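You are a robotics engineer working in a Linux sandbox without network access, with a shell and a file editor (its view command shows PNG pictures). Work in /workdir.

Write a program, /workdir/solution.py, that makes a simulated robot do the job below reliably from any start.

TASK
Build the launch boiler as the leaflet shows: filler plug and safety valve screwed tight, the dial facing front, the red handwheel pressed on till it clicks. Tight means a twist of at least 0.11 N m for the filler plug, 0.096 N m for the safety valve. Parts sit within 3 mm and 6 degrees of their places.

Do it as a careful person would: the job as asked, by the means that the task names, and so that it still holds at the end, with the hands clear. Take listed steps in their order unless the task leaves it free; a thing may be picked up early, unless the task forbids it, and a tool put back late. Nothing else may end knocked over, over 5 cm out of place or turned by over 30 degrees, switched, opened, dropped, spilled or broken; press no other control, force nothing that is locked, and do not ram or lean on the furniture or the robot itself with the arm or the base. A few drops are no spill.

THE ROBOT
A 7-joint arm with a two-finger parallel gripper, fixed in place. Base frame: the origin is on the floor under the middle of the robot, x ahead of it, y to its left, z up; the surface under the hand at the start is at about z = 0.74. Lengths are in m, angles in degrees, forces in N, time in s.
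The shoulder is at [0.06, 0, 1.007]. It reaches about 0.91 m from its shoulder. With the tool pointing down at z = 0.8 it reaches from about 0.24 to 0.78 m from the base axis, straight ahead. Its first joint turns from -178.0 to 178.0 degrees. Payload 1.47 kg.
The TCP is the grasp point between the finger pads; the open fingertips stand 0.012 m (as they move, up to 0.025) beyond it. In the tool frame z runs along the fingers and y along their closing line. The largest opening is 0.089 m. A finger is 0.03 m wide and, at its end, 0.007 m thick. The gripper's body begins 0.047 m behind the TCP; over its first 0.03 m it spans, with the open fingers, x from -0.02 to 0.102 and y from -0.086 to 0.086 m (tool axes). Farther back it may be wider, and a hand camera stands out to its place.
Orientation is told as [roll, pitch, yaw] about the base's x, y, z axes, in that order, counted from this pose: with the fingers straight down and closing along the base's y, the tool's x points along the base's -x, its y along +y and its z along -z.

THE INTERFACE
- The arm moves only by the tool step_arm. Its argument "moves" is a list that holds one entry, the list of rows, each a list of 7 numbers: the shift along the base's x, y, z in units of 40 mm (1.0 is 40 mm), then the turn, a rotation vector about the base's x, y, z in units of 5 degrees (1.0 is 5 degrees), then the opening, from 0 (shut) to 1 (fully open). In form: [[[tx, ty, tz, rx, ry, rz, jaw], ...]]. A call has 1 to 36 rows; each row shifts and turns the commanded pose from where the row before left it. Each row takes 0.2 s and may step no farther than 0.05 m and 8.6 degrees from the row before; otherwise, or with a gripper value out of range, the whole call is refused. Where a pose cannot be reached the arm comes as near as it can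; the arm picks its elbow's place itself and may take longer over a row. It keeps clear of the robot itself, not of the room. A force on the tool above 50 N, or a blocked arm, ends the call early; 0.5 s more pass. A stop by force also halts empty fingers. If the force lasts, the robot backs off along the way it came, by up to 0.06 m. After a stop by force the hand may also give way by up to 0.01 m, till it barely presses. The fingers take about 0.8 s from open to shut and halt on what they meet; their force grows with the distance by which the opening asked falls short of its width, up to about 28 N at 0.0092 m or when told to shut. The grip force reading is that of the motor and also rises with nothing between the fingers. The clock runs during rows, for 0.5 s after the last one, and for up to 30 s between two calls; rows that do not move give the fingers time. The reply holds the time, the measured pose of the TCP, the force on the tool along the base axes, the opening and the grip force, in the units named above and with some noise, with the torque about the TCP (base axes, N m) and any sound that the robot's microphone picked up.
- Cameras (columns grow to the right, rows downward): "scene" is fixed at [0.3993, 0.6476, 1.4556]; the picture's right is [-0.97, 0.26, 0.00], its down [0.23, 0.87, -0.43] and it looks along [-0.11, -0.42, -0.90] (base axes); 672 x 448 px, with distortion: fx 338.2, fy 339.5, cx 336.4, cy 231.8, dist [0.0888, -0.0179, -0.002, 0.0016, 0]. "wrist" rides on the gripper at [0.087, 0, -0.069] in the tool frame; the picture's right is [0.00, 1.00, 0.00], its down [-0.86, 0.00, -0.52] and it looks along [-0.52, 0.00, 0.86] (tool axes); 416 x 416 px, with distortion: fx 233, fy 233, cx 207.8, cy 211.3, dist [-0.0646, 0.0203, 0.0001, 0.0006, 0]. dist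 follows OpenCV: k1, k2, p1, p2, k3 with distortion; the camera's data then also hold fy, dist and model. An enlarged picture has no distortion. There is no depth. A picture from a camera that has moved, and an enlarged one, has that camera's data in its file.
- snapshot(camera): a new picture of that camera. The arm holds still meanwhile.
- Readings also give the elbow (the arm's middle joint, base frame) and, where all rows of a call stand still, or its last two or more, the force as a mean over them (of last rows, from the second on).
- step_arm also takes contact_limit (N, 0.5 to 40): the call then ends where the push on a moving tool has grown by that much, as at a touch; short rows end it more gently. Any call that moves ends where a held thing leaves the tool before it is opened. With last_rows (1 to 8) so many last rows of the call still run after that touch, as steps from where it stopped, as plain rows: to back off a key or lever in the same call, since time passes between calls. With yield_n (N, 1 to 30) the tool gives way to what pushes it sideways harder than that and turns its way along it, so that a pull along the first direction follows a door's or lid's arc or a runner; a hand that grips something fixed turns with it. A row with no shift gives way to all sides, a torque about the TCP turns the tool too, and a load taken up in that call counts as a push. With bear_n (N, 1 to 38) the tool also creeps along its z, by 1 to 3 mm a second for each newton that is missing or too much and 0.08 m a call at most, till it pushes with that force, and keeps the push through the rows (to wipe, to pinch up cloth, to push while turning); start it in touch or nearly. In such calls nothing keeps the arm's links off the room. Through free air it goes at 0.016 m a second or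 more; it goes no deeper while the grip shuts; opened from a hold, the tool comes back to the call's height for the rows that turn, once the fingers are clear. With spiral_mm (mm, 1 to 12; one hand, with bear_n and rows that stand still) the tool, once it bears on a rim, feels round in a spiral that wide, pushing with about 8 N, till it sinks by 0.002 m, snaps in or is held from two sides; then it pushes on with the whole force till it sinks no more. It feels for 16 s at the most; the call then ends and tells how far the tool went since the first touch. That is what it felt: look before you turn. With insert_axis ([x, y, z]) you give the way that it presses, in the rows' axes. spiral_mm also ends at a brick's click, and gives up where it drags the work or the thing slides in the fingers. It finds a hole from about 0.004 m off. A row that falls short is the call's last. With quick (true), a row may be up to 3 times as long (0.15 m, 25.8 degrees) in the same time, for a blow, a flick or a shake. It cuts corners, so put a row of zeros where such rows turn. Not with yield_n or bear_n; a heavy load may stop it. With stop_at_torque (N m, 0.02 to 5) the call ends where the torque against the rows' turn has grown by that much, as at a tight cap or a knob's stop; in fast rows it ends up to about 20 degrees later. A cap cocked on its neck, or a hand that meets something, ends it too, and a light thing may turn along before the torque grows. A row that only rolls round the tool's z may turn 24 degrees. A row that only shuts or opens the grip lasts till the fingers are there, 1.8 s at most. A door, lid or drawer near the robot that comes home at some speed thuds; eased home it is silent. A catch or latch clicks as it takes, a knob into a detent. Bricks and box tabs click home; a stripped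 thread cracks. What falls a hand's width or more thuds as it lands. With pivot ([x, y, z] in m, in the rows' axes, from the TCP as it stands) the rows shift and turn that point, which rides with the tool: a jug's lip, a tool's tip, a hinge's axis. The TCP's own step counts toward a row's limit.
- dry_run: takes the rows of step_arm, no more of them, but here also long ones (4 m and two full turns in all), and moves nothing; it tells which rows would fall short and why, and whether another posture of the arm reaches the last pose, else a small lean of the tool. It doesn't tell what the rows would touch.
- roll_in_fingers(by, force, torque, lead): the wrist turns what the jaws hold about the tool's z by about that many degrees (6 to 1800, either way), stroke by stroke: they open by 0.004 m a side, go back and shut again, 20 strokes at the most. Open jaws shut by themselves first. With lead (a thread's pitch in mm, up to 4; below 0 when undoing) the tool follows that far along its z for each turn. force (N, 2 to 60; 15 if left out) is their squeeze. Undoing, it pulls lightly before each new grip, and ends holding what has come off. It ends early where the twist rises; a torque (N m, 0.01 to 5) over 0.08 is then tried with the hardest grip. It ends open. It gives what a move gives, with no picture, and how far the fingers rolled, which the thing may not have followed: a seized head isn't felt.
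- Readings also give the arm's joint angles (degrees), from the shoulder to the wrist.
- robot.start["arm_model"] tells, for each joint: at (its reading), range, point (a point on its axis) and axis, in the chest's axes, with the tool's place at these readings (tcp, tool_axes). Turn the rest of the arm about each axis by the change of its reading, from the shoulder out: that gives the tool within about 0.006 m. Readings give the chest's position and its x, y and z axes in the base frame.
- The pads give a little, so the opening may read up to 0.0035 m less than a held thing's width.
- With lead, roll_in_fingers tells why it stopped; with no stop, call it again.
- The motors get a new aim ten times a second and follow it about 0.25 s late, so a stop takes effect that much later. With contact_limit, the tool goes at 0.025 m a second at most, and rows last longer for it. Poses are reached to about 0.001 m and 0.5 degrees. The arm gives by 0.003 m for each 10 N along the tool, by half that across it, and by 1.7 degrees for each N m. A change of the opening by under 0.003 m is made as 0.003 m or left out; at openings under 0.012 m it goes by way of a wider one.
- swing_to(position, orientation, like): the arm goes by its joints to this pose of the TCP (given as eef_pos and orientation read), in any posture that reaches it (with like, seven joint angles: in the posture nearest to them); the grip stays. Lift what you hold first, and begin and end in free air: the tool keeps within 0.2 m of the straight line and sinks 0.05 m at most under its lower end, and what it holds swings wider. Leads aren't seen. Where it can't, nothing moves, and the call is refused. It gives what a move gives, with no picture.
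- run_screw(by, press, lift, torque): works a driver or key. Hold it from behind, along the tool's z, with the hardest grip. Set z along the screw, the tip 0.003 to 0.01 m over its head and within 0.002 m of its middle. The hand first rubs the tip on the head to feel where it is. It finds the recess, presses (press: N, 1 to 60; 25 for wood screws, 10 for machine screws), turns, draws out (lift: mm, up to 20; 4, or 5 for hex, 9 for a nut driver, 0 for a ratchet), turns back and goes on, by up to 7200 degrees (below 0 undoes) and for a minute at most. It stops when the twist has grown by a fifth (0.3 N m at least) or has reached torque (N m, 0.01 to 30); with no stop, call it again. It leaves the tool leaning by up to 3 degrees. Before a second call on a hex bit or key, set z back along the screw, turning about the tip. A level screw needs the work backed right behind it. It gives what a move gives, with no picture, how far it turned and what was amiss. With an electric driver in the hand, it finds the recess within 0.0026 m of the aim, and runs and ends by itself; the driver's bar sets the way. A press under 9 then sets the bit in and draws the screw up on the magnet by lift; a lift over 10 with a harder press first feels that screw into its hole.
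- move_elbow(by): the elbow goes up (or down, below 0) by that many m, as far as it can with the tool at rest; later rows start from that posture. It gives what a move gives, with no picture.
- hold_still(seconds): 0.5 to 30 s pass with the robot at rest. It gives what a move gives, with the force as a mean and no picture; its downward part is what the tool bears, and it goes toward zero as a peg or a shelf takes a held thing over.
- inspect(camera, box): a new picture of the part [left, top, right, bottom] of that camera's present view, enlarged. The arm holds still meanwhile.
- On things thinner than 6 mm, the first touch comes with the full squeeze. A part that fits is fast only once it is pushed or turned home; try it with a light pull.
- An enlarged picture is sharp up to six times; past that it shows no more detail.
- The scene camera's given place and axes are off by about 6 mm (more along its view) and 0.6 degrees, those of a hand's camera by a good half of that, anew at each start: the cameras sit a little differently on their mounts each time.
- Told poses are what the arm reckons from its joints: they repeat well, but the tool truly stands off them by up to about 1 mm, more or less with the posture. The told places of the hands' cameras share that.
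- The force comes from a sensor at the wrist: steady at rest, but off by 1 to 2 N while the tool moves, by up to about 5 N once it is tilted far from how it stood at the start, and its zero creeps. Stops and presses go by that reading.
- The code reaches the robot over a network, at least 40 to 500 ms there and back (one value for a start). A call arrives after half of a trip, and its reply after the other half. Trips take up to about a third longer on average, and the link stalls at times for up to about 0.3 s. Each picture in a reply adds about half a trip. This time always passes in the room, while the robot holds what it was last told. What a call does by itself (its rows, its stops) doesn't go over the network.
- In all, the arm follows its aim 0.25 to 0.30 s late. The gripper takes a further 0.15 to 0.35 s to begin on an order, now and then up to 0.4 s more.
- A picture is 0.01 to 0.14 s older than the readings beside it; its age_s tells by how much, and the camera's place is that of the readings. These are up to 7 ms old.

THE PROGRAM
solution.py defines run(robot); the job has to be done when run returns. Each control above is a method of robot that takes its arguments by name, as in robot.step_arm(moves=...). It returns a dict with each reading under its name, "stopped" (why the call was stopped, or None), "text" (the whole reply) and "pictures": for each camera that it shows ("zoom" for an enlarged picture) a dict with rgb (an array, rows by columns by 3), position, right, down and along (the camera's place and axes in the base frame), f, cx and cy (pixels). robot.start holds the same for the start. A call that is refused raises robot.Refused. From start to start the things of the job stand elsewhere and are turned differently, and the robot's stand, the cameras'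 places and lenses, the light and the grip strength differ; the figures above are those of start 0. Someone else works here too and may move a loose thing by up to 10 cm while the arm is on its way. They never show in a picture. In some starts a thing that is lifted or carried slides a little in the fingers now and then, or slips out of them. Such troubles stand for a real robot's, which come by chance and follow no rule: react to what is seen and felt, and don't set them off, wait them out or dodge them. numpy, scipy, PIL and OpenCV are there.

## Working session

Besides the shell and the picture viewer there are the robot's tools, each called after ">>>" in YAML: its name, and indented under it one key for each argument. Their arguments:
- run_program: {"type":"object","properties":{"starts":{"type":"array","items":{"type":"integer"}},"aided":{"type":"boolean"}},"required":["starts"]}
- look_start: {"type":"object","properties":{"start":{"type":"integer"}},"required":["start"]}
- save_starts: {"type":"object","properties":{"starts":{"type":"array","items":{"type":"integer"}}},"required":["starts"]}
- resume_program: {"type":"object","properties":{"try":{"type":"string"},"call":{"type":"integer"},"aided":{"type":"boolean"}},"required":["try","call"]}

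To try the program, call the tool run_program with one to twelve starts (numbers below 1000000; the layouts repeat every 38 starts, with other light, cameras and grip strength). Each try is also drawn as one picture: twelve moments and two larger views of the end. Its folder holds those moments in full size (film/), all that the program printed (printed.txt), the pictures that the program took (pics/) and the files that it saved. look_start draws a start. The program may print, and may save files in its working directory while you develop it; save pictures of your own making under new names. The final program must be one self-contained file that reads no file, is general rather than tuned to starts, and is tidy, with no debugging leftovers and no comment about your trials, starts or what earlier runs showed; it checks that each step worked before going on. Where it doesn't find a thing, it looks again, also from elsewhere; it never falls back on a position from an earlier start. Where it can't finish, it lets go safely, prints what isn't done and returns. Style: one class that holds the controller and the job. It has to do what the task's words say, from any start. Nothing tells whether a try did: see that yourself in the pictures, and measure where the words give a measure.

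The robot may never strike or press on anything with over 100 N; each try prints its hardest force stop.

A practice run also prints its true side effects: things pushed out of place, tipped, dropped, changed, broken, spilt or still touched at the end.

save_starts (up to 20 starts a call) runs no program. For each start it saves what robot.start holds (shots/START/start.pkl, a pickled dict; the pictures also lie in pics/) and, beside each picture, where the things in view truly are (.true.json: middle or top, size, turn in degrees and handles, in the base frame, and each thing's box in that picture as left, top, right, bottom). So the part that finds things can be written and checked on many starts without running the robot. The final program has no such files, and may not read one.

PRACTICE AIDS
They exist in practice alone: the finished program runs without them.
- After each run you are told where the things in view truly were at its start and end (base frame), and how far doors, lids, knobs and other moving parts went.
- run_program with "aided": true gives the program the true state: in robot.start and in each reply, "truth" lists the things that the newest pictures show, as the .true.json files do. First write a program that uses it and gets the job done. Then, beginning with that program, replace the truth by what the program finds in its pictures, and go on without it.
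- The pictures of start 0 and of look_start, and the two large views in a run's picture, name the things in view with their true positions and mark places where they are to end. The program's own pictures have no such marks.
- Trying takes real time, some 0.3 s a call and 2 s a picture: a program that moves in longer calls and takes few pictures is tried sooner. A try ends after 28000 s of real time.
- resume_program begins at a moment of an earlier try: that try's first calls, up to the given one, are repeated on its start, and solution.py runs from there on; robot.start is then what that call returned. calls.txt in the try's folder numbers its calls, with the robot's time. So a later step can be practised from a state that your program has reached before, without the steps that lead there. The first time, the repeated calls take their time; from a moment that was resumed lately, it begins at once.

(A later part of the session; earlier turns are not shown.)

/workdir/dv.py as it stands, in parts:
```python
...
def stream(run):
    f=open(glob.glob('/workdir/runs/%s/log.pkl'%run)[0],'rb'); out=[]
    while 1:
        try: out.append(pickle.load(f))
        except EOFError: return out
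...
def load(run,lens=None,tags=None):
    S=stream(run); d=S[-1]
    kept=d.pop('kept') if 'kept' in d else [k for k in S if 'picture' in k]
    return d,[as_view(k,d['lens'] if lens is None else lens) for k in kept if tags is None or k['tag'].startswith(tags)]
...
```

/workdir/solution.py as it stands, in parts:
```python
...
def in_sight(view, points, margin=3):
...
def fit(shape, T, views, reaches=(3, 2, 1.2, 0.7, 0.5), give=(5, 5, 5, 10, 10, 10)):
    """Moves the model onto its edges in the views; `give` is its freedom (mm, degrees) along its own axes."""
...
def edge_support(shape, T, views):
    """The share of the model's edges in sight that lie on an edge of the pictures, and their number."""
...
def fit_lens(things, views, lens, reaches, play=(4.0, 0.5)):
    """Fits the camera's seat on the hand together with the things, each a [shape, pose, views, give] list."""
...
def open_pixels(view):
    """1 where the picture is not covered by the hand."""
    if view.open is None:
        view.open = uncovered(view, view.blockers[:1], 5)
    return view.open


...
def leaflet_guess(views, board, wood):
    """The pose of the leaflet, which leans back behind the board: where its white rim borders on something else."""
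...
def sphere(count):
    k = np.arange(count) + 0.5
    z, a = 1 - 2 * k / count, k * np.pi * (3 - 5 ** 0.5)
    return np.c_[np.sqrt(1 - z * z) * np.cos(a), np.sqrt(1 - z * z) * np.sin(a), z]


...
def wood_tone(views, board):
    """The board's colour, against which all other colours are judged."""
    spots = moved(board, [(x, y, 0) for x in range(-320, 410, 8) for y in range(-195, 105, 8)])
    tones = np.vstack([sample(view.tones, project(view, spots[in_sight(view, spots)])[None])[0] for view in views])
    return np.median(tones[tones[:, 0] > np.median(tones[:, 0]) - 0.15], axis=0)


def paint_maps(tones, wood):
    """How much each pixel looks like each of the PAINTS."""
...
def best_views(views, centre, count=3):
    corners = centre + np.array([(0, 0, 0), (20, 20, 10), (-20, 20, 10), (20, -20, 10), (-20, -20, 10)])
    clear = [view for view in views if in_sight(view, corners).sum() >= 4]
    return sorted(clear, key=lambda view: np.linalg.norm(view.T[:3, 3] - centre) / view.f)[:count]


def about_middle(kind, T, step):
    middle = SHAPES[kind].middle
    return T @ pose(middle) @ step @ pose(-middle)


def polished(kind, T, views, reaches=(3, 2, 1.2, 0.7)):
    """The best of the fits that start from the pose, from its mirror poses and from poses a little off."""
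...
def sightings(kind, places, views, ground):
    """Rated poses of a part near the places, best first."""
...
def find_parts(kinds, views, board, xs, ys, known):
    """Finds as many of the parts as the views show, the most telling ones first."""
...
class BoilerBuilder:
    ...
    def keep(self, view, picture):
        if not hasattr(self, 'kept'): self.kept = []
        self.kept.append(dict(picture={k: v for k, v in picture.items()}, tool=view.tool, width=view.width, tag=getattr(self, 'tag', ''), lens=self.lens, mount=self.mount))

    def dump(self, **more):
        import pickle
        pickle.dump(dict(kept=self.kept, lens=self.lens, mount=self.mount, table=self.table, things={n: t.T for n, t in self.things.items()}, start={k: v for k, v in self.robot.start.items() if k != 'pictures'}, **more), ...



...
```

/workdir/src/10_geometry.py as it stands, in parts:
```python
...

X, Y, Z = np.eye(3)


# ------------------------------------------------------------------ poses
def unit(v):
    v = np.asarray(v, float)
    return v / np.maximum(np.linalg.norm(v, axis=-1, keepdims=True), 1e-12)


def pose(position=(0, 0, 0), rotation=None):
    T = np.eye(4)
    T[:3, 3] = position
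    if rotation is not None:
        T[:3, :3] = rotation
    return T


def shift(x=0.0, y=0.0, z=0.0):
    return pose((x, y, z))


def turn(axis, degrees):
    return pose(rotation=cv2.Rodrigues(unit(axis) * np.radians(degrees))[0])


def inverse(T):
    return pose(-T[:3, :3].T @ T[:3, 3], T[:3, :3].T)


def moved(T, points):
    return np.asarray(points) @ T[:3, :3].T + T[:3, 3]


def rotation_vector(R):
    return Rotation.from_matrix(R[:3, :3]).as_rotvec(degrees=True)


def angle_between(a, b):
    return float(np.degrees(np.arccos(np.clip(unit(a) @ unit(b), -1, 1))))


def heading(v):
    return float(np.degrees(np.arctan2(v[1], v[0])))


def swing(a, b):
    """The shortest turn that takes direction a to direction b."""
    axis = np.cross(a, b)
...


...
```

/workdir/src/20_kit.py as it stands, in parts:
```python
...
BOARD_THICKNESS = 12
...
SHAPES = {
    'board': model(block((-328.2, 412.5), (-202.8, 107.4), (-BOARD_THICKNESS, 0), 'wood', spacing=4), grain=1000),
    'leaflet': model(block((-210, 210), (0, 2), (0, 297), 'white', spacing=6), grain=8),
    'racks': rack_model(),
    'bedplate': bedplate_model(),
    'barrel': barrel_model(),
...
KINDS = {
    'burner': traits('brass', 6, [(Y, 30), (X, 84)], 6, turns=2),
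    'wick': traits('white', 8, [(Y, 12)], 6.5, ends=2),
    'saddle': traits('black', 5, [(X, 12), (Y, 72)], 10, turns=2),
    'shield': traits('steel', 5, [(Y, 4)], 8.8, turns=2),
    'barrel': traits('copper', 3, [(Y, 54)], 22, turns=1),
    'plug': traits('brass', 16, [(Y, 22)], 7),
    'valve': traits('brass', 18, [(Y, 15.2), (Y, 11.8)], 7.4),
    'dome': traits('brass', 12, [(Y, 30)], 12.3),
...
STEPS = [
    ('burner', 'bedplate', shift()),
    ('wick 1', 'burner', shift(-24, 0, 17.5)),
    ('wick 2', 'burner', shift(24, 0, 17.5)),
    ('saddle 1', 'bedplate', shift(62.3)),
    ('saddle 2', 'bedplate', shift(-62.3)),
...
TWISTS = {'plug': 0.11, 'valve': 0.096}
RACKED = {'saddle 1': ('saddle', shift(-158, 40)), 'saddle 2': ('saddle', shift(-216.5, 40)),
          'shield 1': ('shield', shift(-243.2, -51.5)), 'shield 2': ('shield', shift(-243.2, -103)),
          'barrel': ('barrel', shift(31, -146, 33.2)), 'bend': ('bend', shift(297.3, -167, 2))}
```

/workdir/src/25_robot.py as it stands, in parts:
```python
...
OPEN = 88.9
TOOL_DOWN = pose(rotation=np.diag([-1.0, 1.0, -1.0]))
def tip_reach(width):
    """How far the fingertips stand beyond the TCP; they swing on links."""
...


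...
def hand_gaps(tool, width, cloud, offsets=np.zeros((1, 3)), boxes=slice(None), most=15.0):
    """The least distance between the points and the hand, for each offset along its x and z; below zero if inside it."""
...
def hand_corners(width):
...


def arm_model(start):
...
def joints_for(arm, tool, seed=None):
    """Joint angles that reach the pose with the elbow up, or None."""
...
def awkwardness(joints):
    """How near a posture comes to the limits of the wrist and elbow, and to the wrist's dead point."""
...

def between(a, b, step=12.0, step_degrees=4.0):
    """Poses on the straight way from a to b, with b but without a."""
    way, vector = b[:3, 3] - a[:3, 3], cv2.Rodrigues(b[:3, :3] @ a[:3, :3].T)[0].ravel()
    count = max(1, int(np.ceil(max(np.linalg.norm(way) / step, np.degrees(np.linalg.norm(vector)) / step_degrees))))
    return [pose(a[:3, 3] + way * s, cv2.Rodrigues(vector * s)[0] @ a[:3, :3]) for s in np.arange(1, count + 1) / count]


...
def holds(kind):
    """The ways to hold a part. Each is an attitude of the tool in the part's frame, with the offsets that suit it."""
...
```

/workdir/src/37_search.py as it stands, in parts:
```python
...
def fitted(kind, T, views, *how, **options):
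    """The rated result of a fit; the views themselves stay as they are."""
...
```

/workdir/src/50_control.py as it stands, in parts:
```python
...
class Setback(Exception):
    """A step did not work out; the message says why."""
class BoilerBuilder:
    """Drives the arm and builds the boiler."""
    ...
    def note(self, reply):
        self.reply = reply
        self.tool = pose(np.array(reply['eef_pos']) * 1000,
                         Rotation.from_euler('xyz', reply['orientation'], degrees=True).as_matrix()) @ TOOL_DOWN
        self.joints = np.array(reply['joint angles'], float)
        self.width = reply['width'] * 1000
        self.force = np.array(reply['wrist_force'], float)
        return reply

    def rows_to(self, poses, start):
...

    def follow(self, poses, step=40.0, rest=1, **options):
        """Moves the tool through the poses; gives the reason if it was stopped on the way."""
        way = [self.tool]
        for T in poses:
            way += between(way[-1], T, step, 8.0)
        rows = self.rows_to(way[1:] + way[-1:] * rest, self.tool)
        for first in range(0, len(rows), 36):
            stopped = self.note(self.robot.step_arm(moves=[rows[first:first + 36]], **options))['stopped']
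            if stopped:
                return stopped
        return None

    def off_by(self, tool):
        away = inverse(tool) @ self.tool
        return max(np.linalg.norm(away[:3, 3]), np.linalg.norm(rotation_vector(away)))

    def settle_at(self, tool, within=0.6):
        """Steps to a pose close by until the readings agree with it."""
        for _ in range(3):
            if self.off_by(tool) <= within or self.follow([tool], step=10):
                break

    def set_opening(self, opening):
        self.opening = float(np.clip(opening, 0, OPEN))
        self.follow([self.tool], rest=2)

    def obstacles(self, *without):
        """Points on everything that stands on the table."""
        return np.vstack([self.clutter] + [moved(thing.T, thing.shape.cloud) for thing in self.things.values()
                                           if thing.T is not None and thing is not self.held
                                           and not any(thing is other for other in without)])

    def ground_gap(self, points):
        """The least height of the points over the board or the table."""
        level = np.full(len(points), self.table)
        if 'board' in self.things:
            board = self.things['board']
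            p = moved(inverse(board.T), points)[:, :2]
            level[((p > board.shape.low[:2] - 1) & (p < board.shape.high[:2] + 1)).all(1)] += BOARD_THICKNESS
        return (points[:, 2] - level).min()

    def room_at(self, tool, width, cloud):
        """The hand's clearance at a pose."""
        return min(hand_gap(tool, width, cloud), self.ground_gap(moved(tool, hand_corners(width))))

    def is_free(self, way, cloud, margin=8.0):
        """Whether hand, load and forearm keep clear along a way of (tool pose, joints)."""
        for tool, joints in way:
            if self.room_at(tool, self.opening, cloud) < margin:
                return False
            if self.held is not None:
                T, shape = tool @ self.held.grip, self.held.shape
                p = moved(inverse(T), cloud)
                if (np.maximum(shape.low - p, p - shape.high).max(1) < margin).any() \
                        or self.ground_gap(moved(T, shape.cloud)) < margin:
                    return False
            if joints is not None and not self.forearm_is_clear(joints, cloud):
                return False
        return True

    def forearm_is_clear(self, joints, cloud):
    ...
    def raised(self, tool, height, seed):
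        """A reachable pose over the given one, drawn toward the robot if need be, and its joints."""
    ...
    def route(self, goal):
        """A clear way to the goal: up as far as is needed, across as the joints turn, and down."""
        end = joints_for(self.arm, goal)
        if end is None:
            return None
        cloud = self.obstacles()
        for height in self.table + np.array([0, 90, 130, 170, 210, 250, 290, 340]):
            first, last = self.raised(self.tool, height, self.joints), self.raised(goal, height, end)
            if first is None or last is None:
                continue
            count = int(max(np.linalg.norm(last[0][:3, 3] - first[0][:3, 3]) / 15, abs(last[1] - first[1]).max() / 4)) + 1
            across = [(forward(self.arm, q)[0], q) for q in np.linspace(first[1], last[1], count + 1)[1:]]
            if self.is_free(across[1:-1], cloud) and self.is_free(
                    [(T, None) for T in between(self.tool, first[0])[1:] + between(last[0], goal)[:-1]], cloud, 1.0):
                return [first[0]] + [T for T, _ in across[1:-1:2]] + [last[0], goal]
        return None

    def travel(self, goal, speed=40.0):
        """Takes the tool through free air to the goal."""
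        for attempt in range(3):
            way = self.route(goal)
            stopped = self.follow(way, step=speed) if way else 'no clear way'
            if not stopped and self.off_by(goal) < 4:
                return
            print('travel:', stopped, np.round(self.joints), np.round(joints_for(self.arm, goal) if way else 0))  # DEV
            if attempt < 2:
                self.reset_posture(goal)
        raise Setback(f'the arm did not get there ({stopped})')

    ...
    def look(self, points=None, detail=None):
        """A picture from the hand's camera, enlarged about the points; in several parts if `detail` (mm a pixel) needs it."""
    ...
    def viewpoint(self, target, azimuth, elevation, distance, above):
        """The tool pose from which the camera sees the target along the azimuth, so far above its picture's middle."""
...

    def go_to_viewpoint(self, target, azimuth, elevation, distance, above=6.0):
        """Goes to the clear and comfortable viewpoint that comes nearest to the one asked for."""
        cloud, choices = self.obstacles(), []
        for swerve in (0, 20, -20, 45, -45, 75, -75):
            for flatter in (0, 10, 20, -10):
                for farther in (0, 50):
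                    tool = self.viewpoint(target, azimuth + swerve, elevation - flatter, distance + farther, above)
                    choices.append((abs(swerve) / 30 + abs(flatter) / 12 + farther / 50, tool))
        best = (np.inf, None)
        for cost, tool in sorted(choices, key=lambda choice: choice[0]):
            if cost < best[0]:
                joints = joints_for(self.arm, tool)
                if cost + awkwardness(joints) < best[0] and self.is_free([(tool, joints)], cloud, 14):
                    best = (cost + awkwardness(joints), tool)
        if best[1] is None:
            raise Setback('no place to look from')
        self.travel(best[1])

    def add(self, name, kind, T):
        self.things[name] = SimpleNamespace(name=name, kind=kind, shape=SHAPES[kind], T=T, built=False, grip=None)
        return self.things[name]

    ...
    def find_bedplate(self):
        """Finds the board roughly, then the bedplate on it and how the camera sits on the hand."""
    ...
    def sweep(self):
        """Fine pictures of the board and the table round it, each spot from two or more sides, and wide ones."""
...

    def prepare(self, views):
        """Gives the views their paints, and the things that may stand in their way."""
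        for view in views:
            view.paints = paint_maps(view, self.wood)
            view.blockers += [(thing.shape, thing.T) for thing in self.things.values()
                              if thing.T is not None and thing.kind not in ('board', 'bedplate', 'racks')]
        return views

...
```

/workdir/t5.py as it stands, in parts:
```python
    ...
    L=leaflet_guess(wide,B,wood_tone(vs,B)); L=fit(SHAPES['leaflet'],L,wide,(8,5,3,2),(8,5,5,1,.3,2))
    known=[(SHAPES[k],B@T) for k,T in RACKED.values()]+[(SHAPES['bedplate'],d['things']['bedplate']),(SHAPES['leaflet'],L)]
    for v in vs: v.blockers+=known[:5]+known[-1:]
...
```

```bash
cd /workdir; python - <<'E'
s=open('src/20_kit.py').read()
s=s.replace("[(Y, 15.2), (Y, 11.8)], 7.4)","[(Y, 15.2), (Y, 11.8)], 7.4, turns=6)")
open('src/20_kit.py','w').write(s)
s=open('src/50_control.py').read()
# --- moving
a=s.index("    def follow("); b=s.index("    def off_by(")
s=s[:a]+'''    def follow(self, poses, step=40.0, rest=1, **options):
        """Moves the tool through the poses; gives the reason if it was stopped on the way."""
        way = [self.aim]
        for T in poses:
            way += between(way[-1], T, step, min(8.0, step))
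        way += way[-1:] * rest
        for first in range(0, len(way) - 1, 36):
            self.step(self.rows_to(way[first + 1:first + 37], way[first]), **options)
            if self.reply['stopped']:
                return self.reply['stopped']
            self.aim = way[min(first + 36, len(way) - 1)]
        return None

    def step(self, rows, **options):
        """One call of the arm; a load that has left the fingers meanwhile is a setback."""
        self.note(self.robot.step_arm(moves=[rows], **options))
        if self.reply['stopped']: self.say('stopped:', self.reply['stopped'], self.force)  # DEV
        if self.held is not None and self.width < self.held.width - 4.5:
            self.lose_load()

    def lose_load(self):
        part, self.held = self.held, None
        part.last_seen, part.T = (self.tool @ part.grip)[:3, 3], None
        raise Setback(f'the {part.name} slipped out of the fingers')

'''+s[b:]
s=s.replace('''        self.joints = np.array(reply['joint angles'], float)
''','''        self.aim = self.tool
        self.joints = np.array(reply['joint angles'], float)
''')
a=s.index("    def settle_at("); b=s.index("    def obstacles(")
s=s[:a]+'''    def settle_at(self, tool, within=0.3):
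        """Steps to a pose close by until the readings agree with it."""
        for _ in range(4):
            if self.off_by(tool) <= within or self.follow([tool @ inverse(self.tool) @ self.aim], step=4, rest=2):
                break

    def set_opening(self, opening):
        self.opening = float(np.clip(opening, 0, OPEN))
        self.follow([self.aim], rest=3)

'''+s[b:]
a=s.index("    def ground_gap("); b=s.index("    def is_free(")
s=s[:a]+'''    def ground_gap(self, points):
        """The least height of a set of points over the board or the table."""
        level = np.full(points.shape[:-1], self.table)
        if 'board' in self.things:
            board = self.things['board']
            p = moved(inverse(board.T), points)[..., :2]
            level[((p > board.shape.low[:2] - 1) & (p < board.shape.high[:2] + 1)).all(-1)] += BOARD_THICKNESS
        return (points[..., 2] - level).min(-1)

    def room_at(self, tool, width, cloud):
        """The hand's clearance at a pose."""
        return min(hand_gaps(tool, width, cloud)[0], self.ground_gap(moved(tool, hand_corners(width))))

'''+s[b:]
s=s.replace("if self.room_at(tool, self.opening, cloud) < margin:","if self.room_at(tool, round(self.width), cloud) < margin:")
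s=s.replace('''        for height in self.table + np.array([0, 90, 130, 170, 210, 250, 290, 340]):
''','''        near = np.linalg.norm((goal - self.tool)[:2, 3]) < 70
        for height in self.table + np.array([0, 90, 130, 170, 210, 250, 290, 340][0 if near else 2:]):
''')
s=s.replace("            print('travel:', stopped","            self.say('travel:', stopped")
s=s.replace("SimpleNamespace(name=name, kind=kind, shape=SHAPES[kind], T=T, built=False, grip=None)","SimpleNamespace(name=name, kind=kind, shape=SHAPES[kind], T=T, built=False, last_seen=None)")
a=s.index("    def go_to_viewpoint("); b=s.index("    def add(")
s=s[:a]+'''    def go_to_viewpoint(self, target, azimuth, elevation, distance, above=6.0, subject=None):
        """Goes to the clear and comfortable viewpoint that comes nearest to the one asked for."""
        cloud, choices = self.obstacles(), []
        others = self.obstacles(subject) - target
        others = others[others[:, 2] > 0]
        for swerve in (0, 20, -20, 45, -45, 75, -75, 110, -110):
            for flatter in (0, 10, 20, -10, -20):
                for farther in (0, 50, 100):
                    tool = self.viewpoint(target, azimuth + swerve, elevation - flatter, distance + farther, above)
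                    choices.append((abs(swerve) / 30 + abs(flatter) / 12 + farther / 50, tool))
        best = (np.inf, None)
        for cost, tool in sorted(choices, key=lambda choice: choice[0]):
            if subject is not None and cost < best[0]:
                ray = unit((tool @ self.mount)[:3, 3] - target)
                aside = np.linalg.norm(np.cross(others[others @ ray > 10], ray), axis=1).min(initial=99)
                cost += max(0, 15 - aside) / 4
            if cost < best[0]:
                joints = joints_for(self.arm, tool)
                if cost + awkwardness(joints) < best[0] and self.is_free([(tool, joints)], cloud, 14):
                    best = (cost + awkwardness(joints), tool)
        if best[1] is None:
            raise Setback('no place to look from')
        self.travel(best[1])

'''+s[b:]
a=s.index("    def prepare(")
s=s[:a]+'''    def prepare(self, views, *subjects):
        """Copies of the views that have their paints and know what may stand in the way of the subjects."""
        blockers = [(thing.shape, self.tool @ thing.grip if thing is self.held else thing.T) for thing in self.things.values()
                    if thing.T is not None and thing.kind not in ('board', 'bedplate', 'racks')
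                    and not any(thing is subject for subject in subjects)]
        for view in views:
            if view.paints is None:
                view.paints = paint_maps(view, self.wood)
            open_pixels(view)
        return [SimpleNamespace(**{**vars(view), 'blockers': view.blockers[:1] + blockers}) for view in views]

    def steady(self, views):
        """Corrects each view's camera by the board and the bedplate."""
        for view in views:
            fit_lens([[self.things[name].shape, self.things[name].T, [view], (1e-3,) * 6] for name in ('board', 'bedplate')],
                     [view], self.lens, (4, 2.5, 1.5, 1), (0.7, 0.15))
        return views

    def survey(self):
        """Looks the table over and finds the leaflet and the parts."""
        board = self.things['board'].T
        views, wide_views = self.sweep()
        self.wood = wood_tone(views, board)
        leaflet = leaflet_guess(wide_views, board, self.wood)
        self.add('leaflet', 'leaflet', fit(SHAPES['leaflet'], leaflet, wide_views, (8, 5, 3, 2), (8, 5, 5, 1, 0.3, 2)))
        self.add('racks', 'racks', board)
        for name, _, _ in STEPS:
            self.add(name, name.rstrip(' 12'), board @ RACKED[name] if name in RACKED else None)
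        self.find_missing(self.steady(views), (-440, 500), (-242, 215))
        self.clutter = np.zeros((0, 3))

    def find_missing(self, views, xs, ys):
        """Looks for all parts whose place is not known, in a stretch of the board's frame."""
        missing = [thing for thing in self.things.values() if thing.T is None]
        known = [(thing.shape, thing.T) for thing in self.things.values()
                 if thing.T is not None and thing.kind not in ('board', 'racks')]
        for one in find_parts([thing.kind for thing in missing], self.prepare(views), self.things['board'].T,
                              np.arange(*xs, 2.0), np.arange(*ys, 2.0), known):
            next(thing for thing in missing if thing.kind == one.kind and thing.T is None).T = one.T
            self.say('found', one.kind, self.where(one.T), 's%.2f i%.2f o%.2f' % (one.support, one.inside, one.outside))  # DEV

    def search_for(self, part):
        """Looks for a part round the place where it was last seen, then all over the table."""
        board = self.things['board'].T
        if part.last_seen is not None:
            x, y, _ = moved(inverse(board), part.last_seen)
            views = []
            for azimuth, elevation in ((-70, 62), (10, 85), (70, 62)):
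                centre = moved(board, (x, y, 0))
                self.go_to_viewpoint(centre, heading(centre) + azimuth, elevation, 360)
                views.append(self.look(moved(board, [(x + dx, y + dy, 0) for dx in (-130, 130) for dy in (-130, 130)]), 0.6))
            self.find_missing(self.steady(views), (x - 150, x + 150), (y - 150, y + 150))
        if part.T is None:
            views = self.steady(self.sweep()[0])
            self.check_places(views)
            self.find_missing(views, (-480, 540), (-242, 240))
        if part.T is None:
            raise Setback(f'the {part.name} was not found')

    def check_places(self, views):
        """Forgets the places of loose parts that the views show to be empty."""
        for part in self.things.values():
            if part.kind in KINDS and part.T is not None and not part.built and part is not self.held:
                middle = moved(part.T, part.shape.middle)
                own = best_views(self.prepare(views, part), middle, 2)
                if own and in_sight(own[0], moved(part.T, part.shape.cloud[::20])).mean() > 0.7:
                    one = fitted(part.kind, part.T, own, (3, 2, 1.2), (1.5, 1.5, 0.5, 2, 2, 2))
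                    if one.support < 0.33 and one.inside < one.outside + 0.15:
                        self.say('gone', part.name, 's%.2f i%.2f o%.2f' % (one.support, one.inside, one.outside))  # DEV
                        part.T, part.last_seen = None, middle

    def look_at(self, part, T, margin=8.0):
        return self.look(moved(T, np.where(CORNERS, part.shape.high + margin, part.shape.low - margin)))

    def locate(self, part):
        """Finds where a part lies now, from above and from the side; gives the views."""
        for _ in range(3):
            if part.T is None:
                self.search_for(part)
            middle = moved(part.T, part.shape.middle)
            self.go_to_viewpoint(middle, heading(middle) + 50, 85, 240, subject=part)
            self.check_places([self.look(middle + 150 * sphere(20) * (1, 1, 0))])
            for other in [thing for thing in self.things.values() if thing.T is None and thing.last_seen is not None]:
                if other is not part and other.T is None and np.linalg.norm(other.last_seen - middle) < 200:
                    self.search_for(other)
            if part.T is None:
                continue
            views = [self.look_at(part, part.T, 12)]
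            self.go_to_viewpoint(middle, heading(middle) - 50, 48, 150 + part.shape.reach, subject=part)
            views = self.prepare(views + [self.look_at(part, part.T, 12)], part)
            for view in views:
                view.play = 0.6
            one = polished(part.kind, part.T, views)
            if part.kind in LOOSE or one.support < 0.5:
                one = max([one] + [polished(part.kind, other.T, views) for other in sightings(
                    part.kind, [middle], views, self.things['board'].T)[:1]], key=lambda one: one.worth)
            self.say('located', part.name, self.where(one.T), 's%.2f i%.2f o%.2f' % (one.support, one.inside, one.outside), 'moved %.1f' % np.linalg.norm(moved(one.T, part.shape.middle) - middle))  # DEV
            if one.support > 0.42 and (one.inside > one.outside or part.kind == 'shield'):
                part.T = one.T
                return views
            part.T, part.last_seen = None, middle
        raise Setback(f'the {part.name} was not made out')

    # -------------------------------------------------------------- choosing a grip

    def stance(self, hold, T, cloud, drop):
        """For each offset of a hold on a part at T: what it costs, the opening to come or go with, and the lift it needs."""
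        tool = T @ hold.frame
        corners = moved(tool, hand_corners(hold.width))
        corners = corners[corners[:, 2] < corners[:, 2].min() + 14]
        floor = self.ground_gap(corners + (hold.offsets @ tool[:3, :3].T)[:, None])
        lift = np.clip(1.5 - floor, 0, drop)
        costs, openings = np.full((2, len(floor)), np.inf)
        usable = floor + lift > 1
        if usable.any():
            shut = hand_gaps(tool, hold.width, cloud, hold.offsets[usable], most=8.0)
            for spare, penalty in ((6.5, 0), (3.0, 0.4)):
                opening = min(OPEN, hold.width + 2 * spare)
                gap = np.minimum(shut, hand_gaps(tool, opening, cloud, hold.offsets[usable], most=8.0))
                cost = np.full(len(floor), np.inf)
                cost[usable] = np.where(gap > 1, 2 / np.maximum(gap, 1), np.inf) + penalty
                openings[cost < costs], costs = opening, np.minimum(cost, costs)
        return costs + 1 / np.maximum(floor + lift, 1) + lift / 3, openings, lift

    def best_stances(self, hold, poses, cloud, bound, drop=0.0):
        """For each offset of a hold, the cheapest of the part's (cost, pose) pairs: its cost, pose and opening."""
        best, openings, chosen = np.full(len(hold.costs), np.inf), np.zeros(len(hold.costs)), np.zeros((len(hold.costs), 4, 4))
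        for extra, T in poses:
            extra += lean_cost(T @ hold.frame)
            if extra >= bound:
                continue
            costs, opening, lift = self.stance(hold, T, cloud, drop)
            better = costs + extra < np.minimum(best, bound)
            if better.any():
                tool = T @ hold.frame @ pose(hold.offsets[np.where(better, costs, np.inf).argmin()])
                joints = joints_for(self.arm, tool)
                if joints is not None and self.forearm_is_clear(joints, cloud) and self.raised(tool, tool[2, 3] + 30, joints):
                    costs += extra + awkwardness(joints)
                    better = costs < best
                    best[better], openings[better], chosen[better] = costs[better], opening[better], T
                    chosen[better, 2, 3] += lift[better]
        return best, chosen, openings

    def plan_move(self, part, T, goals, bound, drop=0.0):
        """The cheapest grip that takes the part from T to one of the (cost, pose) pairs which goals(hold) gives."""
        traits, cloud = KINDS[part.kind], self.obstacles(part)
        if traits.round and abs(T[2, 2]) < 0.95:
            T = T @ turn(Z, heading(T[2, :2]))
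        starts = [(0, about_middle(part.kind, T, flip) @ spin) for flip in traits.flips
                  for spin in (traits.turns if traits.round else traits.turns[:1])]
        hopes = [(hold.costs.min() + min(lean_cost(start @ hold.frame) for _, start in starts)
                  + min((cost + lean_cost(goal @ hold.frame) for cost, goal in goals(hold)), default=np.inf), hold)
                 for hold in holds(part.kind)]
        plan = None
        for hope, hold in sorted(hopes, key=lambda one: one[0]):
            if hope + 0.7 >= bound:
                break
            taking, start, opening = self.best_stances(hold, starts, cloud, bound)
            if np.isfinite(taking).any():
                leaving, goal, release = self.best_stances(hold, goals(hold), cloud, bound - taking.min(), drop)
                k = (hold.costs + taking + leaving).argmin()
                if hold.costs[k] + taking[k] + leaving[k] < bound:
                    bound = hold.costs[k] + taking[k] + leaving[k]
                    plan = SimpleNamespace(cost=bound, start=start[k], goal=goal[k], opening=opening[k], release=release[k],
                                           width=hold.width, grip=inverse(hold.frame @ pose(hold.offsets[k])), pitch=hold.pitch,
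                                           contact=hold.centres[k] - hold.offsets[k], final=False)
        return plan

    def free_spots(self, part, count):
        """Places on the board with room to put a part down, best first."""
        board = self.things['board']
        spots = moved(board.T, [(x, y, 0) for x in range(-300, 400, 10) for y in range(-180, 90, 10)])
        cloud = self.obstacles(part)
        room = cKDTree(cloud[:, :2]).query(spots[:, :2])[0]
        tall = cKDTree(cloud[cloud[:, 2] > board.T[2, 3] + 25, :2]).query(spots[:, :2])[0]
        costs = 40 / np.maximum(room - 0.7 * part.shape.reach, 1) + 80 / np.maximum(tall, 1) \\
            + abs(np.linalg.norm(spots[:, :2], axis=1) - 500) / 150
        chosen = []
        for _ in range(count):
            chosen.append(spots[costs.argmin()])
            costs[np.linalg.norm(spots - chosen[-1], axis=1) < 90] = np.inf
        return chosen

    def resting(self, part, spot, attitude):
        """The pose of a part that is turned so and touches the board at the spot."""
        T = attitude @ pose(-part.shape.middle)
        return pose(spot - Z * moved(T, part.shape.cloud)[:, 2].min()) @ T

    def plan(self, part, seat):
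        """A move into the part's seat if there is one; else one that stands it up, or lays it down handier."""
        plan = self.plan_final(part, part.T, seat, 7) or self.plan_standing(part, part.T)
        return plan or self.plan_final(part, part.T, seat, 12) or self.plan_lying(part, seat)

    def plan_final(self, part, T, seat, bound):
        goals = [(0, seat @ spin) for spin in KINDS[part.kind].turns]
        plan = self.plan_move(part, T, lambda hold: goals, bound)
        if plan is not None:
            plan.final = True
        return plan

    def plan_standing(self, part, T):
        shape = part.shape
        base = shape.cloud[shape.cloud[:, 2] < shape.low[2] + 0.1, :2].max(0).min()
        lean = 0.45 * heading((shape.middle[2] - shape.low[2], base))
        if lean < 7 and part.kind != 'saddle':
            return None
        spots = self.free_spots(part, 2)

        @lru_cache(None)
        def goals(axis, sign):
            return [(rank / 3 + share / 2, self.resting(part, spot, turn(Z, yaw) @ turn(axis, -sign * lean * share)))
                    for rank, spot in enumerate(spots) for share in (0, 1)[:1 + abs(sign)] for yaw in range(0, 360, 30)]
        return self.plan_move(part, T, lambda hold: goals(tuple(hold.axis), int(np.sign(hold.pitch))), 10, 5.0)

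    def plan_lying(self, part, seat):
        attitude = turn(Y, 90) if KINDS[part.kind].round else swing(np.eye(3)[abs(part.T[2, :3]).argmax()] * np.sign(
            part.T[2, abs(part.T[2, :3]).argmax()]), Z)
        if attitude[2, 2] < -0.5:
            attitude = turn(KINDS[part.kind].lands[0][0], 90)
        for spot in self.free_spots(part, 3):
            for yaw in (180, 90, -90, 135, -135):
                T = self.resting(part, spot, turn(Z, heading(spot) + yaw - heading(attitude[:3, 2])) @ attitude)
                goals = [(0, T), (0, about_middle(part.kind, T, turn(Z, 180)))][:1 + KINDS[part.kind].round]
                plan = self.plan_move(part, part.T, lambda hold: goals, 12, 3.0)
                if plan and (self.plan_final(part, T, seat, 7) or self.plan_standing(part, T)):
                    return plan
        raise Setback(f'no grip for the {part.name}')

    # -------------------------------------------------------------- handling

    def reach_for(self, part, plan, views):
        """Looks at a part once more from just over it, and puts the open fingers round it."""
        tool = plan.start @ inverse(plan.grip)
        own = moved(inverse(tool), moved(plan.start, part.shape.cloud))
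        back = shift(z=max(-70, min(own[:, 2].min() - tip_reach(plan.opening) - 10, -25)))
        self.set_opening(max(plan.opening, min(self.opening, plan.opening + 20)))
        self.travel(tool @ back)
        last = self.prepare([self.look_at(part, part.T)], part)
        one = fitted(part.kind, part.T, last + views, (2, 1.2, 0.7, 0.5), (2, 2, 2, 3, 3, 3))
        support = edge_support(part.shape, one.T, last)[0]
        self.say('hover', self.where(one.T), 's%.2f last %.2f' % (one.support, support))  # DEV
        if support < 0.35:
            part.T, part.last_seen = None, tool[:3, 3]
            raise Setback(f'the {part.name} is no longer there')
        tool, part.T = one.T @ inverse(part.T) @ tool, one.T @ inverse(part.T) @ plan.start
        if self.opening != plan.opening:
            self.set_opening(plan.opening)
        self.follow([tool @ back], step=10, rest=0)
        if self.follow([tool @ shift(z=-8)], step=4, rest=0, contact_limit=4) or self.follow([tool], step=1.5, contact_limit=4):
            if self.off_by(tool) > 1.5:
                self.follow([self.tool @ back], step=10)
                raise Setback(f'the fingers met something on the way to the {part.name}')
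        self.settle_at(tool, 0.5)

    def pick(self, part, plan, views):
        """Takes a part as planned and lifts it clear."""
        self.reach_for(part, plan, views)
        x, _, z = moved(inverse(self.tool) @ part.T @ inverse(plan.grip), plan.contact) - plan.contact
        self.set_opening(plan.width - 12)
        self.say('grip', 'w%.1f of %.1f' % (self.width, plan.width), self.reply['grasp_force'], self.force, np.round((x, z), 1))  # DEV
        if not -4 < self.width - plan.width < 3:
            self.let_go(plan.opening)
            raise Setback(f'the fingers missed the {part.name}')
        part.grip, part.width, part.contact, self.held = shift(x, 0, z) @ plan.grip, self.width, plan.contact, part
        out = part.T[:3, 2] if part.T[2, 2] > 0.99 else Z
        if self.follow([pose(out * 14) @ self.aim], step=3, rest=0):
            raise Setback(f'the {part.name} did not come free')
        above = self.raised(self.aim, self.aim[2, 3] + 25, self.joints)
        if above is not None:
            self.follow([above[0]], step=10, rest=0)

    def let_go(self, opening, back=40.0):
        """Opens the fingers and draws them away."""
        if self.held is not None:
            self.held.T, self.held = self.tool @ self.held.grip, None
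        self.set_opening(opening)
        self.follow([self.aim @ shift(z=-12)], step=4, rest=0)
        self.follow([self.aim @ shift(z=12 - back)], step=12)

    def check_grip(self, part):
        """Sees how the held part sits between the fingers; gives the view."""
        T = self.tool @ part.grip
        view = self.look_at(part, T, 12)
        own, about = self.prepare([view], part), self.tool @ pose(part.contact)
        one = fitted(part.kind, T, own, (2, 1.2, 0.7, 0.5), (0.5, 0.5, 0.5, 1, 2, 1), about)
        slid = max((fitted(part.kind, about @ shift(z=z) @ turn(Y, pitch) @ inverse(about) @ T, own, (4, 2.5, 1.5, 1, 0.7, 0.5),
                           (2, 0.5, 4, 1, 10, 1), about) for z in (0, 4, 8) for pitch in (0, -12, 12)), key=lambda one: one.support)
        self.say('in hand s%.2f' % one.support, self.where(inverse(about) @ one.T @ inverse(T) @ about, 1), 'slid s%.2f' % slid.support, self.where(inverse(about) @ slid.T @ inverse(T) @ about, 1), 'i%.2f o%.2f' % (one.inside, one.outside))  # DEV
        if slid.support > one.support + 0.06:
            one = slid
        if one.support < 0.25 and one.inside < one.outside + 0.1:
            self.lose_load()
        part.grip = inverse(self.tool) @ one.T
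        return view

    def sight_assembly(self, views, *subjects):
        """Fits the built parts to the views; gives the shift that takes their poses to where the arm finds them from here."""
        names = dict.fromkeys(['bedplate'] + ['barrel'] * self.things['barrel'].built + [thing.name for thing in subjects])
        things = [[self.things[name].shape, self.things[name].T, self.prepare(views, self.things[name]),
                   {'bedplate': (1e-3,) * 6, 'barrel': (1, 0.3, 0.2, 1, 0.1, 0.3)}.get(name, (0.4, 0.4, 0.1, 0.3, 0.3, 0.5))]
                  for name in names]
        lens = fit_lens(things, [view for thing in things for view in thing[2]], self.lens, (2.5, 1.5, 1, 0.7, 0.5), (1.0, 0.15))
        for name, thing in zip(names, things):
            self.say('  ', name, self.where(inverse(self.things[name].T) @ thing[1], 1), 's%.2f n%d' % edge_support(*thing[:3]))  # DEV
            self.things[name].T = thing[1]
        return views[0].told @ self.lens @ inverse(views[0].told @ lens)

    def set_in(self, part, plan, host, seat):
        """Brings the held part over its seat, aims by sight and lowers it in."""
        entry = KINDS[part.kind].entry
        seat = seat @ inverse(host.T @ seat) @ plan.goal
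        tool = plan.goal @ inverse(part.grip)
        self.travel(shift(z=entry + 12) @ tool, 25)
        for _ in range(3):
            views = [self.check_grip(part), self.look((host.T @ seat)[:3, 3] + 130 * sphere(20) * (1, 1, 0.3))]
            D = self.sight_assembly(views, host)
            goal = pose(moved(D, (host.T @ seat)[:3, 3]), (host.T @ seat)[:3, :3])
            self.say('aim', (goal - plan.goal)[:3, 3].round(2), rotation_vector(D).round(2))  # DEV
            tool = goal @ inverse(part.grip)
            if self.off_by(shift(z=entry + 12) @ tool) < 3:
                break
            self.travel(shift(z=entry + 12) @ tool, 10)
        self.lower(tool, entry)
        self.say('seated', self.where(inverse(goal) @ self.tool @ part.grip, 1), self.force, self.reply['text'][-150:] if 'click' in self.reply['text'] else '')  # DEV
        if self.tool[2, 3] - tool[2, 3] > 2 and part.kind not in TWISTS:
            rows = self.rows_to([self.aim] * 3, self.aim)
            self.step(rows, bear_n=20 if part.kind == 'wheel' else 8, spiral_mm=3, insert_axis=[0, 0, -1])
            self.say('spiral', self.where(inverse(goal) @ self.tool @ part.grip, 1), self.reply['text'])  # DEV
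        self.let_go(plan.release)
        one = fitted(part.kind, part.T, self.prepare([self.look_at(part, part.T)], part), give=(1, 1, 2, 3, 3, 3))
        self.say('result', self.where(inverse(goal) @ one.T, 1), 's%.2f' % one.support)  # DEV
        part.T, part.built = host.T @ seat, True

    def lower(self, tool, entry):
        """Lowers the tool straight down to a pose and a little beyond, until it touches."""
        above = shift(z=entry + 2.5) @ tool
        if not self.follow([above], step=3, contact_limit=3):
            self.settle_at(above, 0.25)
            self.follow([shift(z=-entry - 4.5) @ self.aim], step=0.8, contact_limit=3)

    def set_down(self, part, plan):
        """Puts the held part on the board."""
        self.travel(shift(z=25) @ plan.goal @ inverse(part.grip), 25)
        self.check_grip(part)
        tool = plan.goal @ inverse(part.grip)
        self.follow([shift(z=5) @ tool], step=4, contact_limit=3) or self.follow([shift(z=-1) @ tool], step=0.8, contact_limit=2)
        self.say('down', self.where(inverse(tool) @ self.tool, 1))  # DEV
        self.let_go(plan.release)
        attitude = swing(part.T[:3, 2], Z) @ pose(rotation=part.T[:3, :3]) if part.T[2, 2] > 0.9 else pose(rotation=part.T[:3, :3])
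        part.T = self.resting(part, moved(part.T, part.shape.middle) * (1, 1, 0) + Z * (self.table + BOARD_THICKNESS), attitude)

    def tighten(self, part):
        """Screws a part that stands in its bush down tight."""
        hold = next(hold for hold in holds(part.kind) if hold.pitch == 0)
        centred = hold.offsets[abs(hold.offsets[:, 0]) < 0.1]
        tip = {'plug': 11, 'valve': 9}[part.kind]
        grip = inverse(shift(z=tip + tip_reach(hold.width)) @ TOOL_DOWN)
        self.things['x'] = part; del self.things['x']  # DEV
        view = self.look_at(part, part.T)
        one = max((fitted(part.kind, part.T @ shift(z=z) @ turn(Z, a), self.prepare([view], part), give=(0.5, 0.5, 3, 1, 1, 20))
                   for z in (2, 5) for a in (0, 20, 40)), key=lambda one: one.support)
        self.say('standing', self.where(inverse(part.T) @ one.T, 1), 's%.2f' % one.support)  # DEV
        T = part.T @ shift(z=(inverse(part.T) @ one.T)[2, 3]) @ turn(Z, heading((inverse(part.T) @ one.T)[:3, 0]))
        tools = [T @ turn(Z, a) @ inverse(grip) for a in range(0, 360, 60)]
        tool = min(tools, key=lambda tool: abs(joints_for(self.arm, tool)[6]) if joints_for(self.arm, tool) is not None else 999)
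        self.set_opening(hold.width + 10)
        self.travel(shift(z=40) @ tool)
        self.follow([tool], step=3, contact_limit=4)
        self.settle_at(tool)
        for _ in range(4):
            self.note(self.robot.roll_in_fingers(by=1800, torque=1.3 * TWISTS[part.kind], lead=1.0))
            self.say('roll', self.where(inverse(tool) @ self.tool, 1), self.reply['stopped'], self.reply['text'])  # DEV
            if self.reply['stopped'] or 'tight' in self.reply['text']:
                break
        self.let_go(hold.width + 10)
        one = max((fitted(part.kind, part.T @ shift(z=z) @ turn(Z, a), self.prepare([self.look_at(part, part.T)], part), give=(0.5, 0.5, 3, 1, 1, 20))
                   for z in (2,) for a in (0,)), key=lambda one: one.support)
        self.say('screwed', self.where(inverse(part.T) @ one.T, 1), 's%.2f' % one.support)  # DEV

    def install(self, part, host, seat):
        """Gets one part into its place, trying again after setbacks."""
        for _ in range(8):
            try:
                self.tag = part.name  # DEV
                views = self.locate(part)
                plan = self.plan(part, host.T @ seat)
                self.say('plan', part.name, 'final' if plan.final else 'via', 'cost %.1f pitch %.0f w%.0f open %.0f/%.0f' % (plan.cost, plan.pitch, plan.width, plan.opening, plan.release), 'tip', moved(inverse(plan.grip), Z * tip_reach(plan.width)).round(1))  # DEV
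                self.pick(part, plan, views)
                if not plan.final:
                    self.set_down(part, plan)
                    continue
                self.set_in(part, plan, host, seat)
                if part.kind in TWISTS:
                    self.tighten(part)
                return
            except Setback as setback:
                print(setback)
                if self.held is not None: raise  # DEV
        raise Setback(f'the {part.name} could not be put in its place')

    def build(self):
        self.tag = 'cal'  # DEV
        self.find_bedplate()
        self.tag = 'sweep'  # DEV
        self.survey()
        for name, host, seat in STEPS:
            self.install(self.things[name], self.things[host], seat)
            self.checkpoint(name)  # DEV

'''
open('src/50_control.py','w').write(s)
s=open('src/20_kit.py').read()
a=s.index("RACKED =")
s=s[:a]+'''RACKED = {'saddle 1': shift(-158, 40), 'saddle 2': shift(-216.5, 40), 'shield 1': shift(-243.2, -51.5),
          'shield 2': shift(-243.2, -103), 'barrel': shift(31, -146, 33.2), 'bend': shift(297.3, -167, 2)}
LOOSE = [name.rstrip(' 12') for name, _, _ in STEPS if name not in RACKED]
'''
open('src/20_kit.py','w').write(s)
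s=open('src/10_geometry.py').read()
s=s.replace("X, Y, Z = np.eye(3)\n","X, Y, Z = np.eye(3)\nCORNERS = np.array(list(np.ndindex(2, 2, 2)), bool)\n")
open('src/10_geometry.py','w').write(s)
s=open('src/25_robot.py').read()
s=s.replace("def between(",'''def lean_cost(tool):
    """What it costs to lean the tool from straight down."""
    lean = np.degrees(np.arccos(np.clip(-tool[2, 2], -1, 1)))
    return (lean / 45) ** 2 if lean < 85 else np.inf


def between(''')
open('src/25_robot.py','w').write(s)
s=open('dv.py').read()
import re
s=re.sub(r"RACKED=\{.*\n","",s)
open('dv.py','w').write(s)
s=open('t5.py').read()
s=s.replace("(SHAPES[k],B@T) for k,T in RACKED.values()","(SHAPES[k.rstrip(' 12')],B@T) for k,T in RACKED.items()")
open('t5.py','w').write(s)
E
cat >> dev/keep.py <<'E'
    def say(self, *what):
        import time
        print('[%d %.0fs p%d]' % (self.robot.calls, self.reply['time'], getattr(self, 'kept', 0)), *what, flush=True)

    def where(self, T, raw=False):
        if not raw: T = inverse(self.things['board'].T) @ T
        v = rotation_vector(T)
        return '(%.1f %.1f %.1f | %.1f %.1f %.1f)' % (*T[:3, 3], *(v if raw else (angle_between(T[:3, 2], Z), heading(T[:3, 2]), heading(T[:3, 0]))))

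    def checkpoint(self, name):
        import pickle, time
        state = {k: v for k, v in vars(self).items() if k not in ('robot', 'things', 'reply')}
        state['things'] = {n: {k: v for k, v in vars(t).items() if k != 'shape'} for n, t in self.things.items()}
        pickle.dump(dict(checkpoint=name, call=self.robot.calls, state=state), open('log.pkl', 'ab'))
        self.say('== done', name, 'cpu %.0f' % time.process_time())

E
cat > dev/run_all.py <<'E'

class Counted:
    def __init__(self, robot): self._r = robot; self.calls = 0; self.start = robot.start; self.Refused = robot.Refused
    def __getattr__(self, name):
        f = getattr(self._r, name)
        def call(**k):
            self.calls += 1
            return f(**k)
        return call


def run(robot):
    np.set_printoptions(precision=2, suppress=True, linewidth=200)
    b = BoilerBuilder(Counted(robot))
    try:
        b.build()
    finally:
        b.dump()
        import resource; print('mem', resource.getrusage(0).ru_maxrss // 1024)
E
cat > mk.sh <<'E'
cat src/*.py dev/keep.py ${1:-dev/run_all.py} > solution.py; python -m pyflakes solution.py 2>/dev/null | head; python -c "import ast;ast.parse(open('solution.py').read())"
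E
sh mk.sh
cat > t12.py <<'E'
from dv import *
for _f in ['src/50_control.py']: exec(compile(open(_f).read()+open('dev/keep.py').read(),_f,'exec'))
def builder(s):
    d=stream('013_start%d'%s)[-1]; det=pickle.load(open('det_%d.pkl'%s,'rb'))
    b=BoilerBuilder.__new__(BoilerBuilder); b.arm=arm_model(d['start']); b.things={}; b.held=None; b.clutter=np.zeros((0,3)); b.table=d['table']
    B=det['B']; b.add('board','board',B); b.add('bedplate','bedplate',d['things']['bedplate']); b.add('leaflet','leaflet',det['L']); b.add('racks','racks',B)
    for name,_,_ in STEPS: b.add(name,name.rstrip(' 12'),B@RACKED[name] if name in RACKED else None)
    for k,T in det['F']: next(t for t in b.things.values() if t.kind==k and t.T is None).T=T
    return b
if __name__=='__main__':
  for s in [int(a) for a in sys.argv[1:]]:
    b=builder(s); out=[]; t0=time.time()
    for name,host,seat in STEPS:
        p=b.things[name]; o=''; t=time.time()
        try:
            for _ in range(4):
                if p.T is None: raise Setback('none')
                plan=b.plan(p,b.things[host].T@seat); o+=' %s%.1f/%.0f'%('' if plan.final else 'via ',plan.cost,plan.pitch)
                p.T=plan.goal
                if plan.final: break
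                R=pose(rotation=p.T[:3,:3]); p.T=b.resting(p,moved(p.T,p.shape.middle)*(1,1,0)+Z*(b.table+12),swing(R[:3,2],Z)@R if R[2,2]>.9 else R)
        except Setback as e: o+=' FAIL'; 
        p.T=b.things[host].T@seat; p.built=True
        if 'via' in o or 'FAIL' in o or plan.cost>3 or time.time()-t>3: out.append('%s%s (%.0fs)'%(name,o,time.time()-t))
    print(s,'t%.0f'%(time.time()-t0),' | '.join(out),flush=True)
E
export OMP_NUM_THREADS=1;  (python t5.py 0 2 3 4 5 7 & python t5.py 10 17 20 27 32 35; wait) | sort -n | sed 's/| wick[^|]*//g'; (python t12.py 0 2 3 4 5 7 & python t12.py 10 17 20 27 32 35; wait) | sort -n
```

```text
0 t25 missing [] valve s0.70 i0.78 o0.04 e-1/0 | wheel s0.50 i0.93 o0.03 e-1/0 
2 t23 missing [] wheel s0.50 i0.90 o0.03 e-1/0 | valve s0.69 i0.77 o0.04 e-1/0 
3 t23 missing [] valve s0.64 i0.78 o0.04 e-1/0 
4 t23 missing [] valve s0.64 i0.90 o0.05 e-1/0 
5 t22 missing [] separator s0.69 i0.89 o0.21 e2/179 | funnel top s0.54 i0.66 o0.01 e0/-6 | valve s0.65 i0.76 o0.02 e-1/0 
7 t22 missing [] valve s0.71 i0.78 o0.03 e-1/0 
10 t25 missing [] separator s0.64 i0.93 o0.24 e3/180 | valve s0.67 i0.77 o0.03 e-1/0 
17 t25 missing [] valve s0.74 i0.78 o0.04 e-1/0 
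20 t22 missing [] valve s0.76 i0.81 o0.04 e-1/0
27 t26 missing [] valve s0.74 i0.78 o0.04 e-1/0 
32 t25 missing [] valve s0.64 i0.85 o0.03 e-1/0 
35 t23 missing [] wheel s0.50 i0.83 o0.02 e-1/0 | valve s0.62 i0.60 o0.03 e-1/0 
0 t31 wick 1 2.8/0 (9s) | wick 2 2.9/0 (7s) | separator 3.3/45 (3s) | funnel via 5.8/90 0.9/0 (2s)
2 t35 wick 1 2.7/0 (7s) | wick 2 2.7/0 (7s) | dome via 3.2/120 5.3/75 (13s)
3 t39 wick 1 2.7/0 (6s) | wick 2 2.7/0 (7s) | dome 4.4/68 (4s) | funnel top FAIL (17s)
4 t49 wick 1 2.7/0 (6s) | wick 2 2.7/0 (7s) | valve via 2.0/82 4.4/52 (8s) | dome via 1.6/105 5.3/75 (17s) | funnel top 6.0/82 (1s)
5 t51 wick 1 4.8/22 (2s) | wick 2 2.7/0 (6s) | plug via 1.7/82 5.4/82 (15s) | separator via 3.3/120 5.9/75 (14s) | separator top 3.4/60 (4s) | funnel top FAIL (5s)
7 t36 wick 1 3.0/8 (6s) | wick 2 2.7/0 (7s) | plug via 1.7/90 5.6/82 (14s) | separator 5.1/68 (4s)
10 t61 wick 1 3.6/0 (4s) | wick 2 2.7/0 (6s) | plug via 2.3/90 5.7/82 (23s) | separator via 3.2/120 4.9/75 (16s) | separator top 1.9/22 (5s)
17 t30 burner 5.3/38 (0s) | wick 1 2.7/0 (5s) | wick 2 3.4/8 (4s) | plug via 3.0/90 5.4/82 (13s)
20 t37 wick 1 2.7/0 (7s) | wick 2 2.9/8 (3s) | dome via 4.1/128 5.4/82 (15s) | separator top 2.6/45 (3s)
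27 t31 wick 1 2.7/0 (6s) | wick 2 2.7/0 (8s) | plug via 8.7/75 1.4/0 (9s) | separator 4.2/75 (3s)
32 t24 wick 1 6.6/75 (2s) | wick 2 2.7/0 (7s) | plug 5.5/52 (5s) | separator top 1.9/15 (5s)
35 t38 wick 1 6.3/15 (6s) | wick 2 2.7/0 (7s) | valve 5.9/60 (2s) | separator 4.1/60 (3s) | funnel via 2.5/105 4.5/75 (11s)
```

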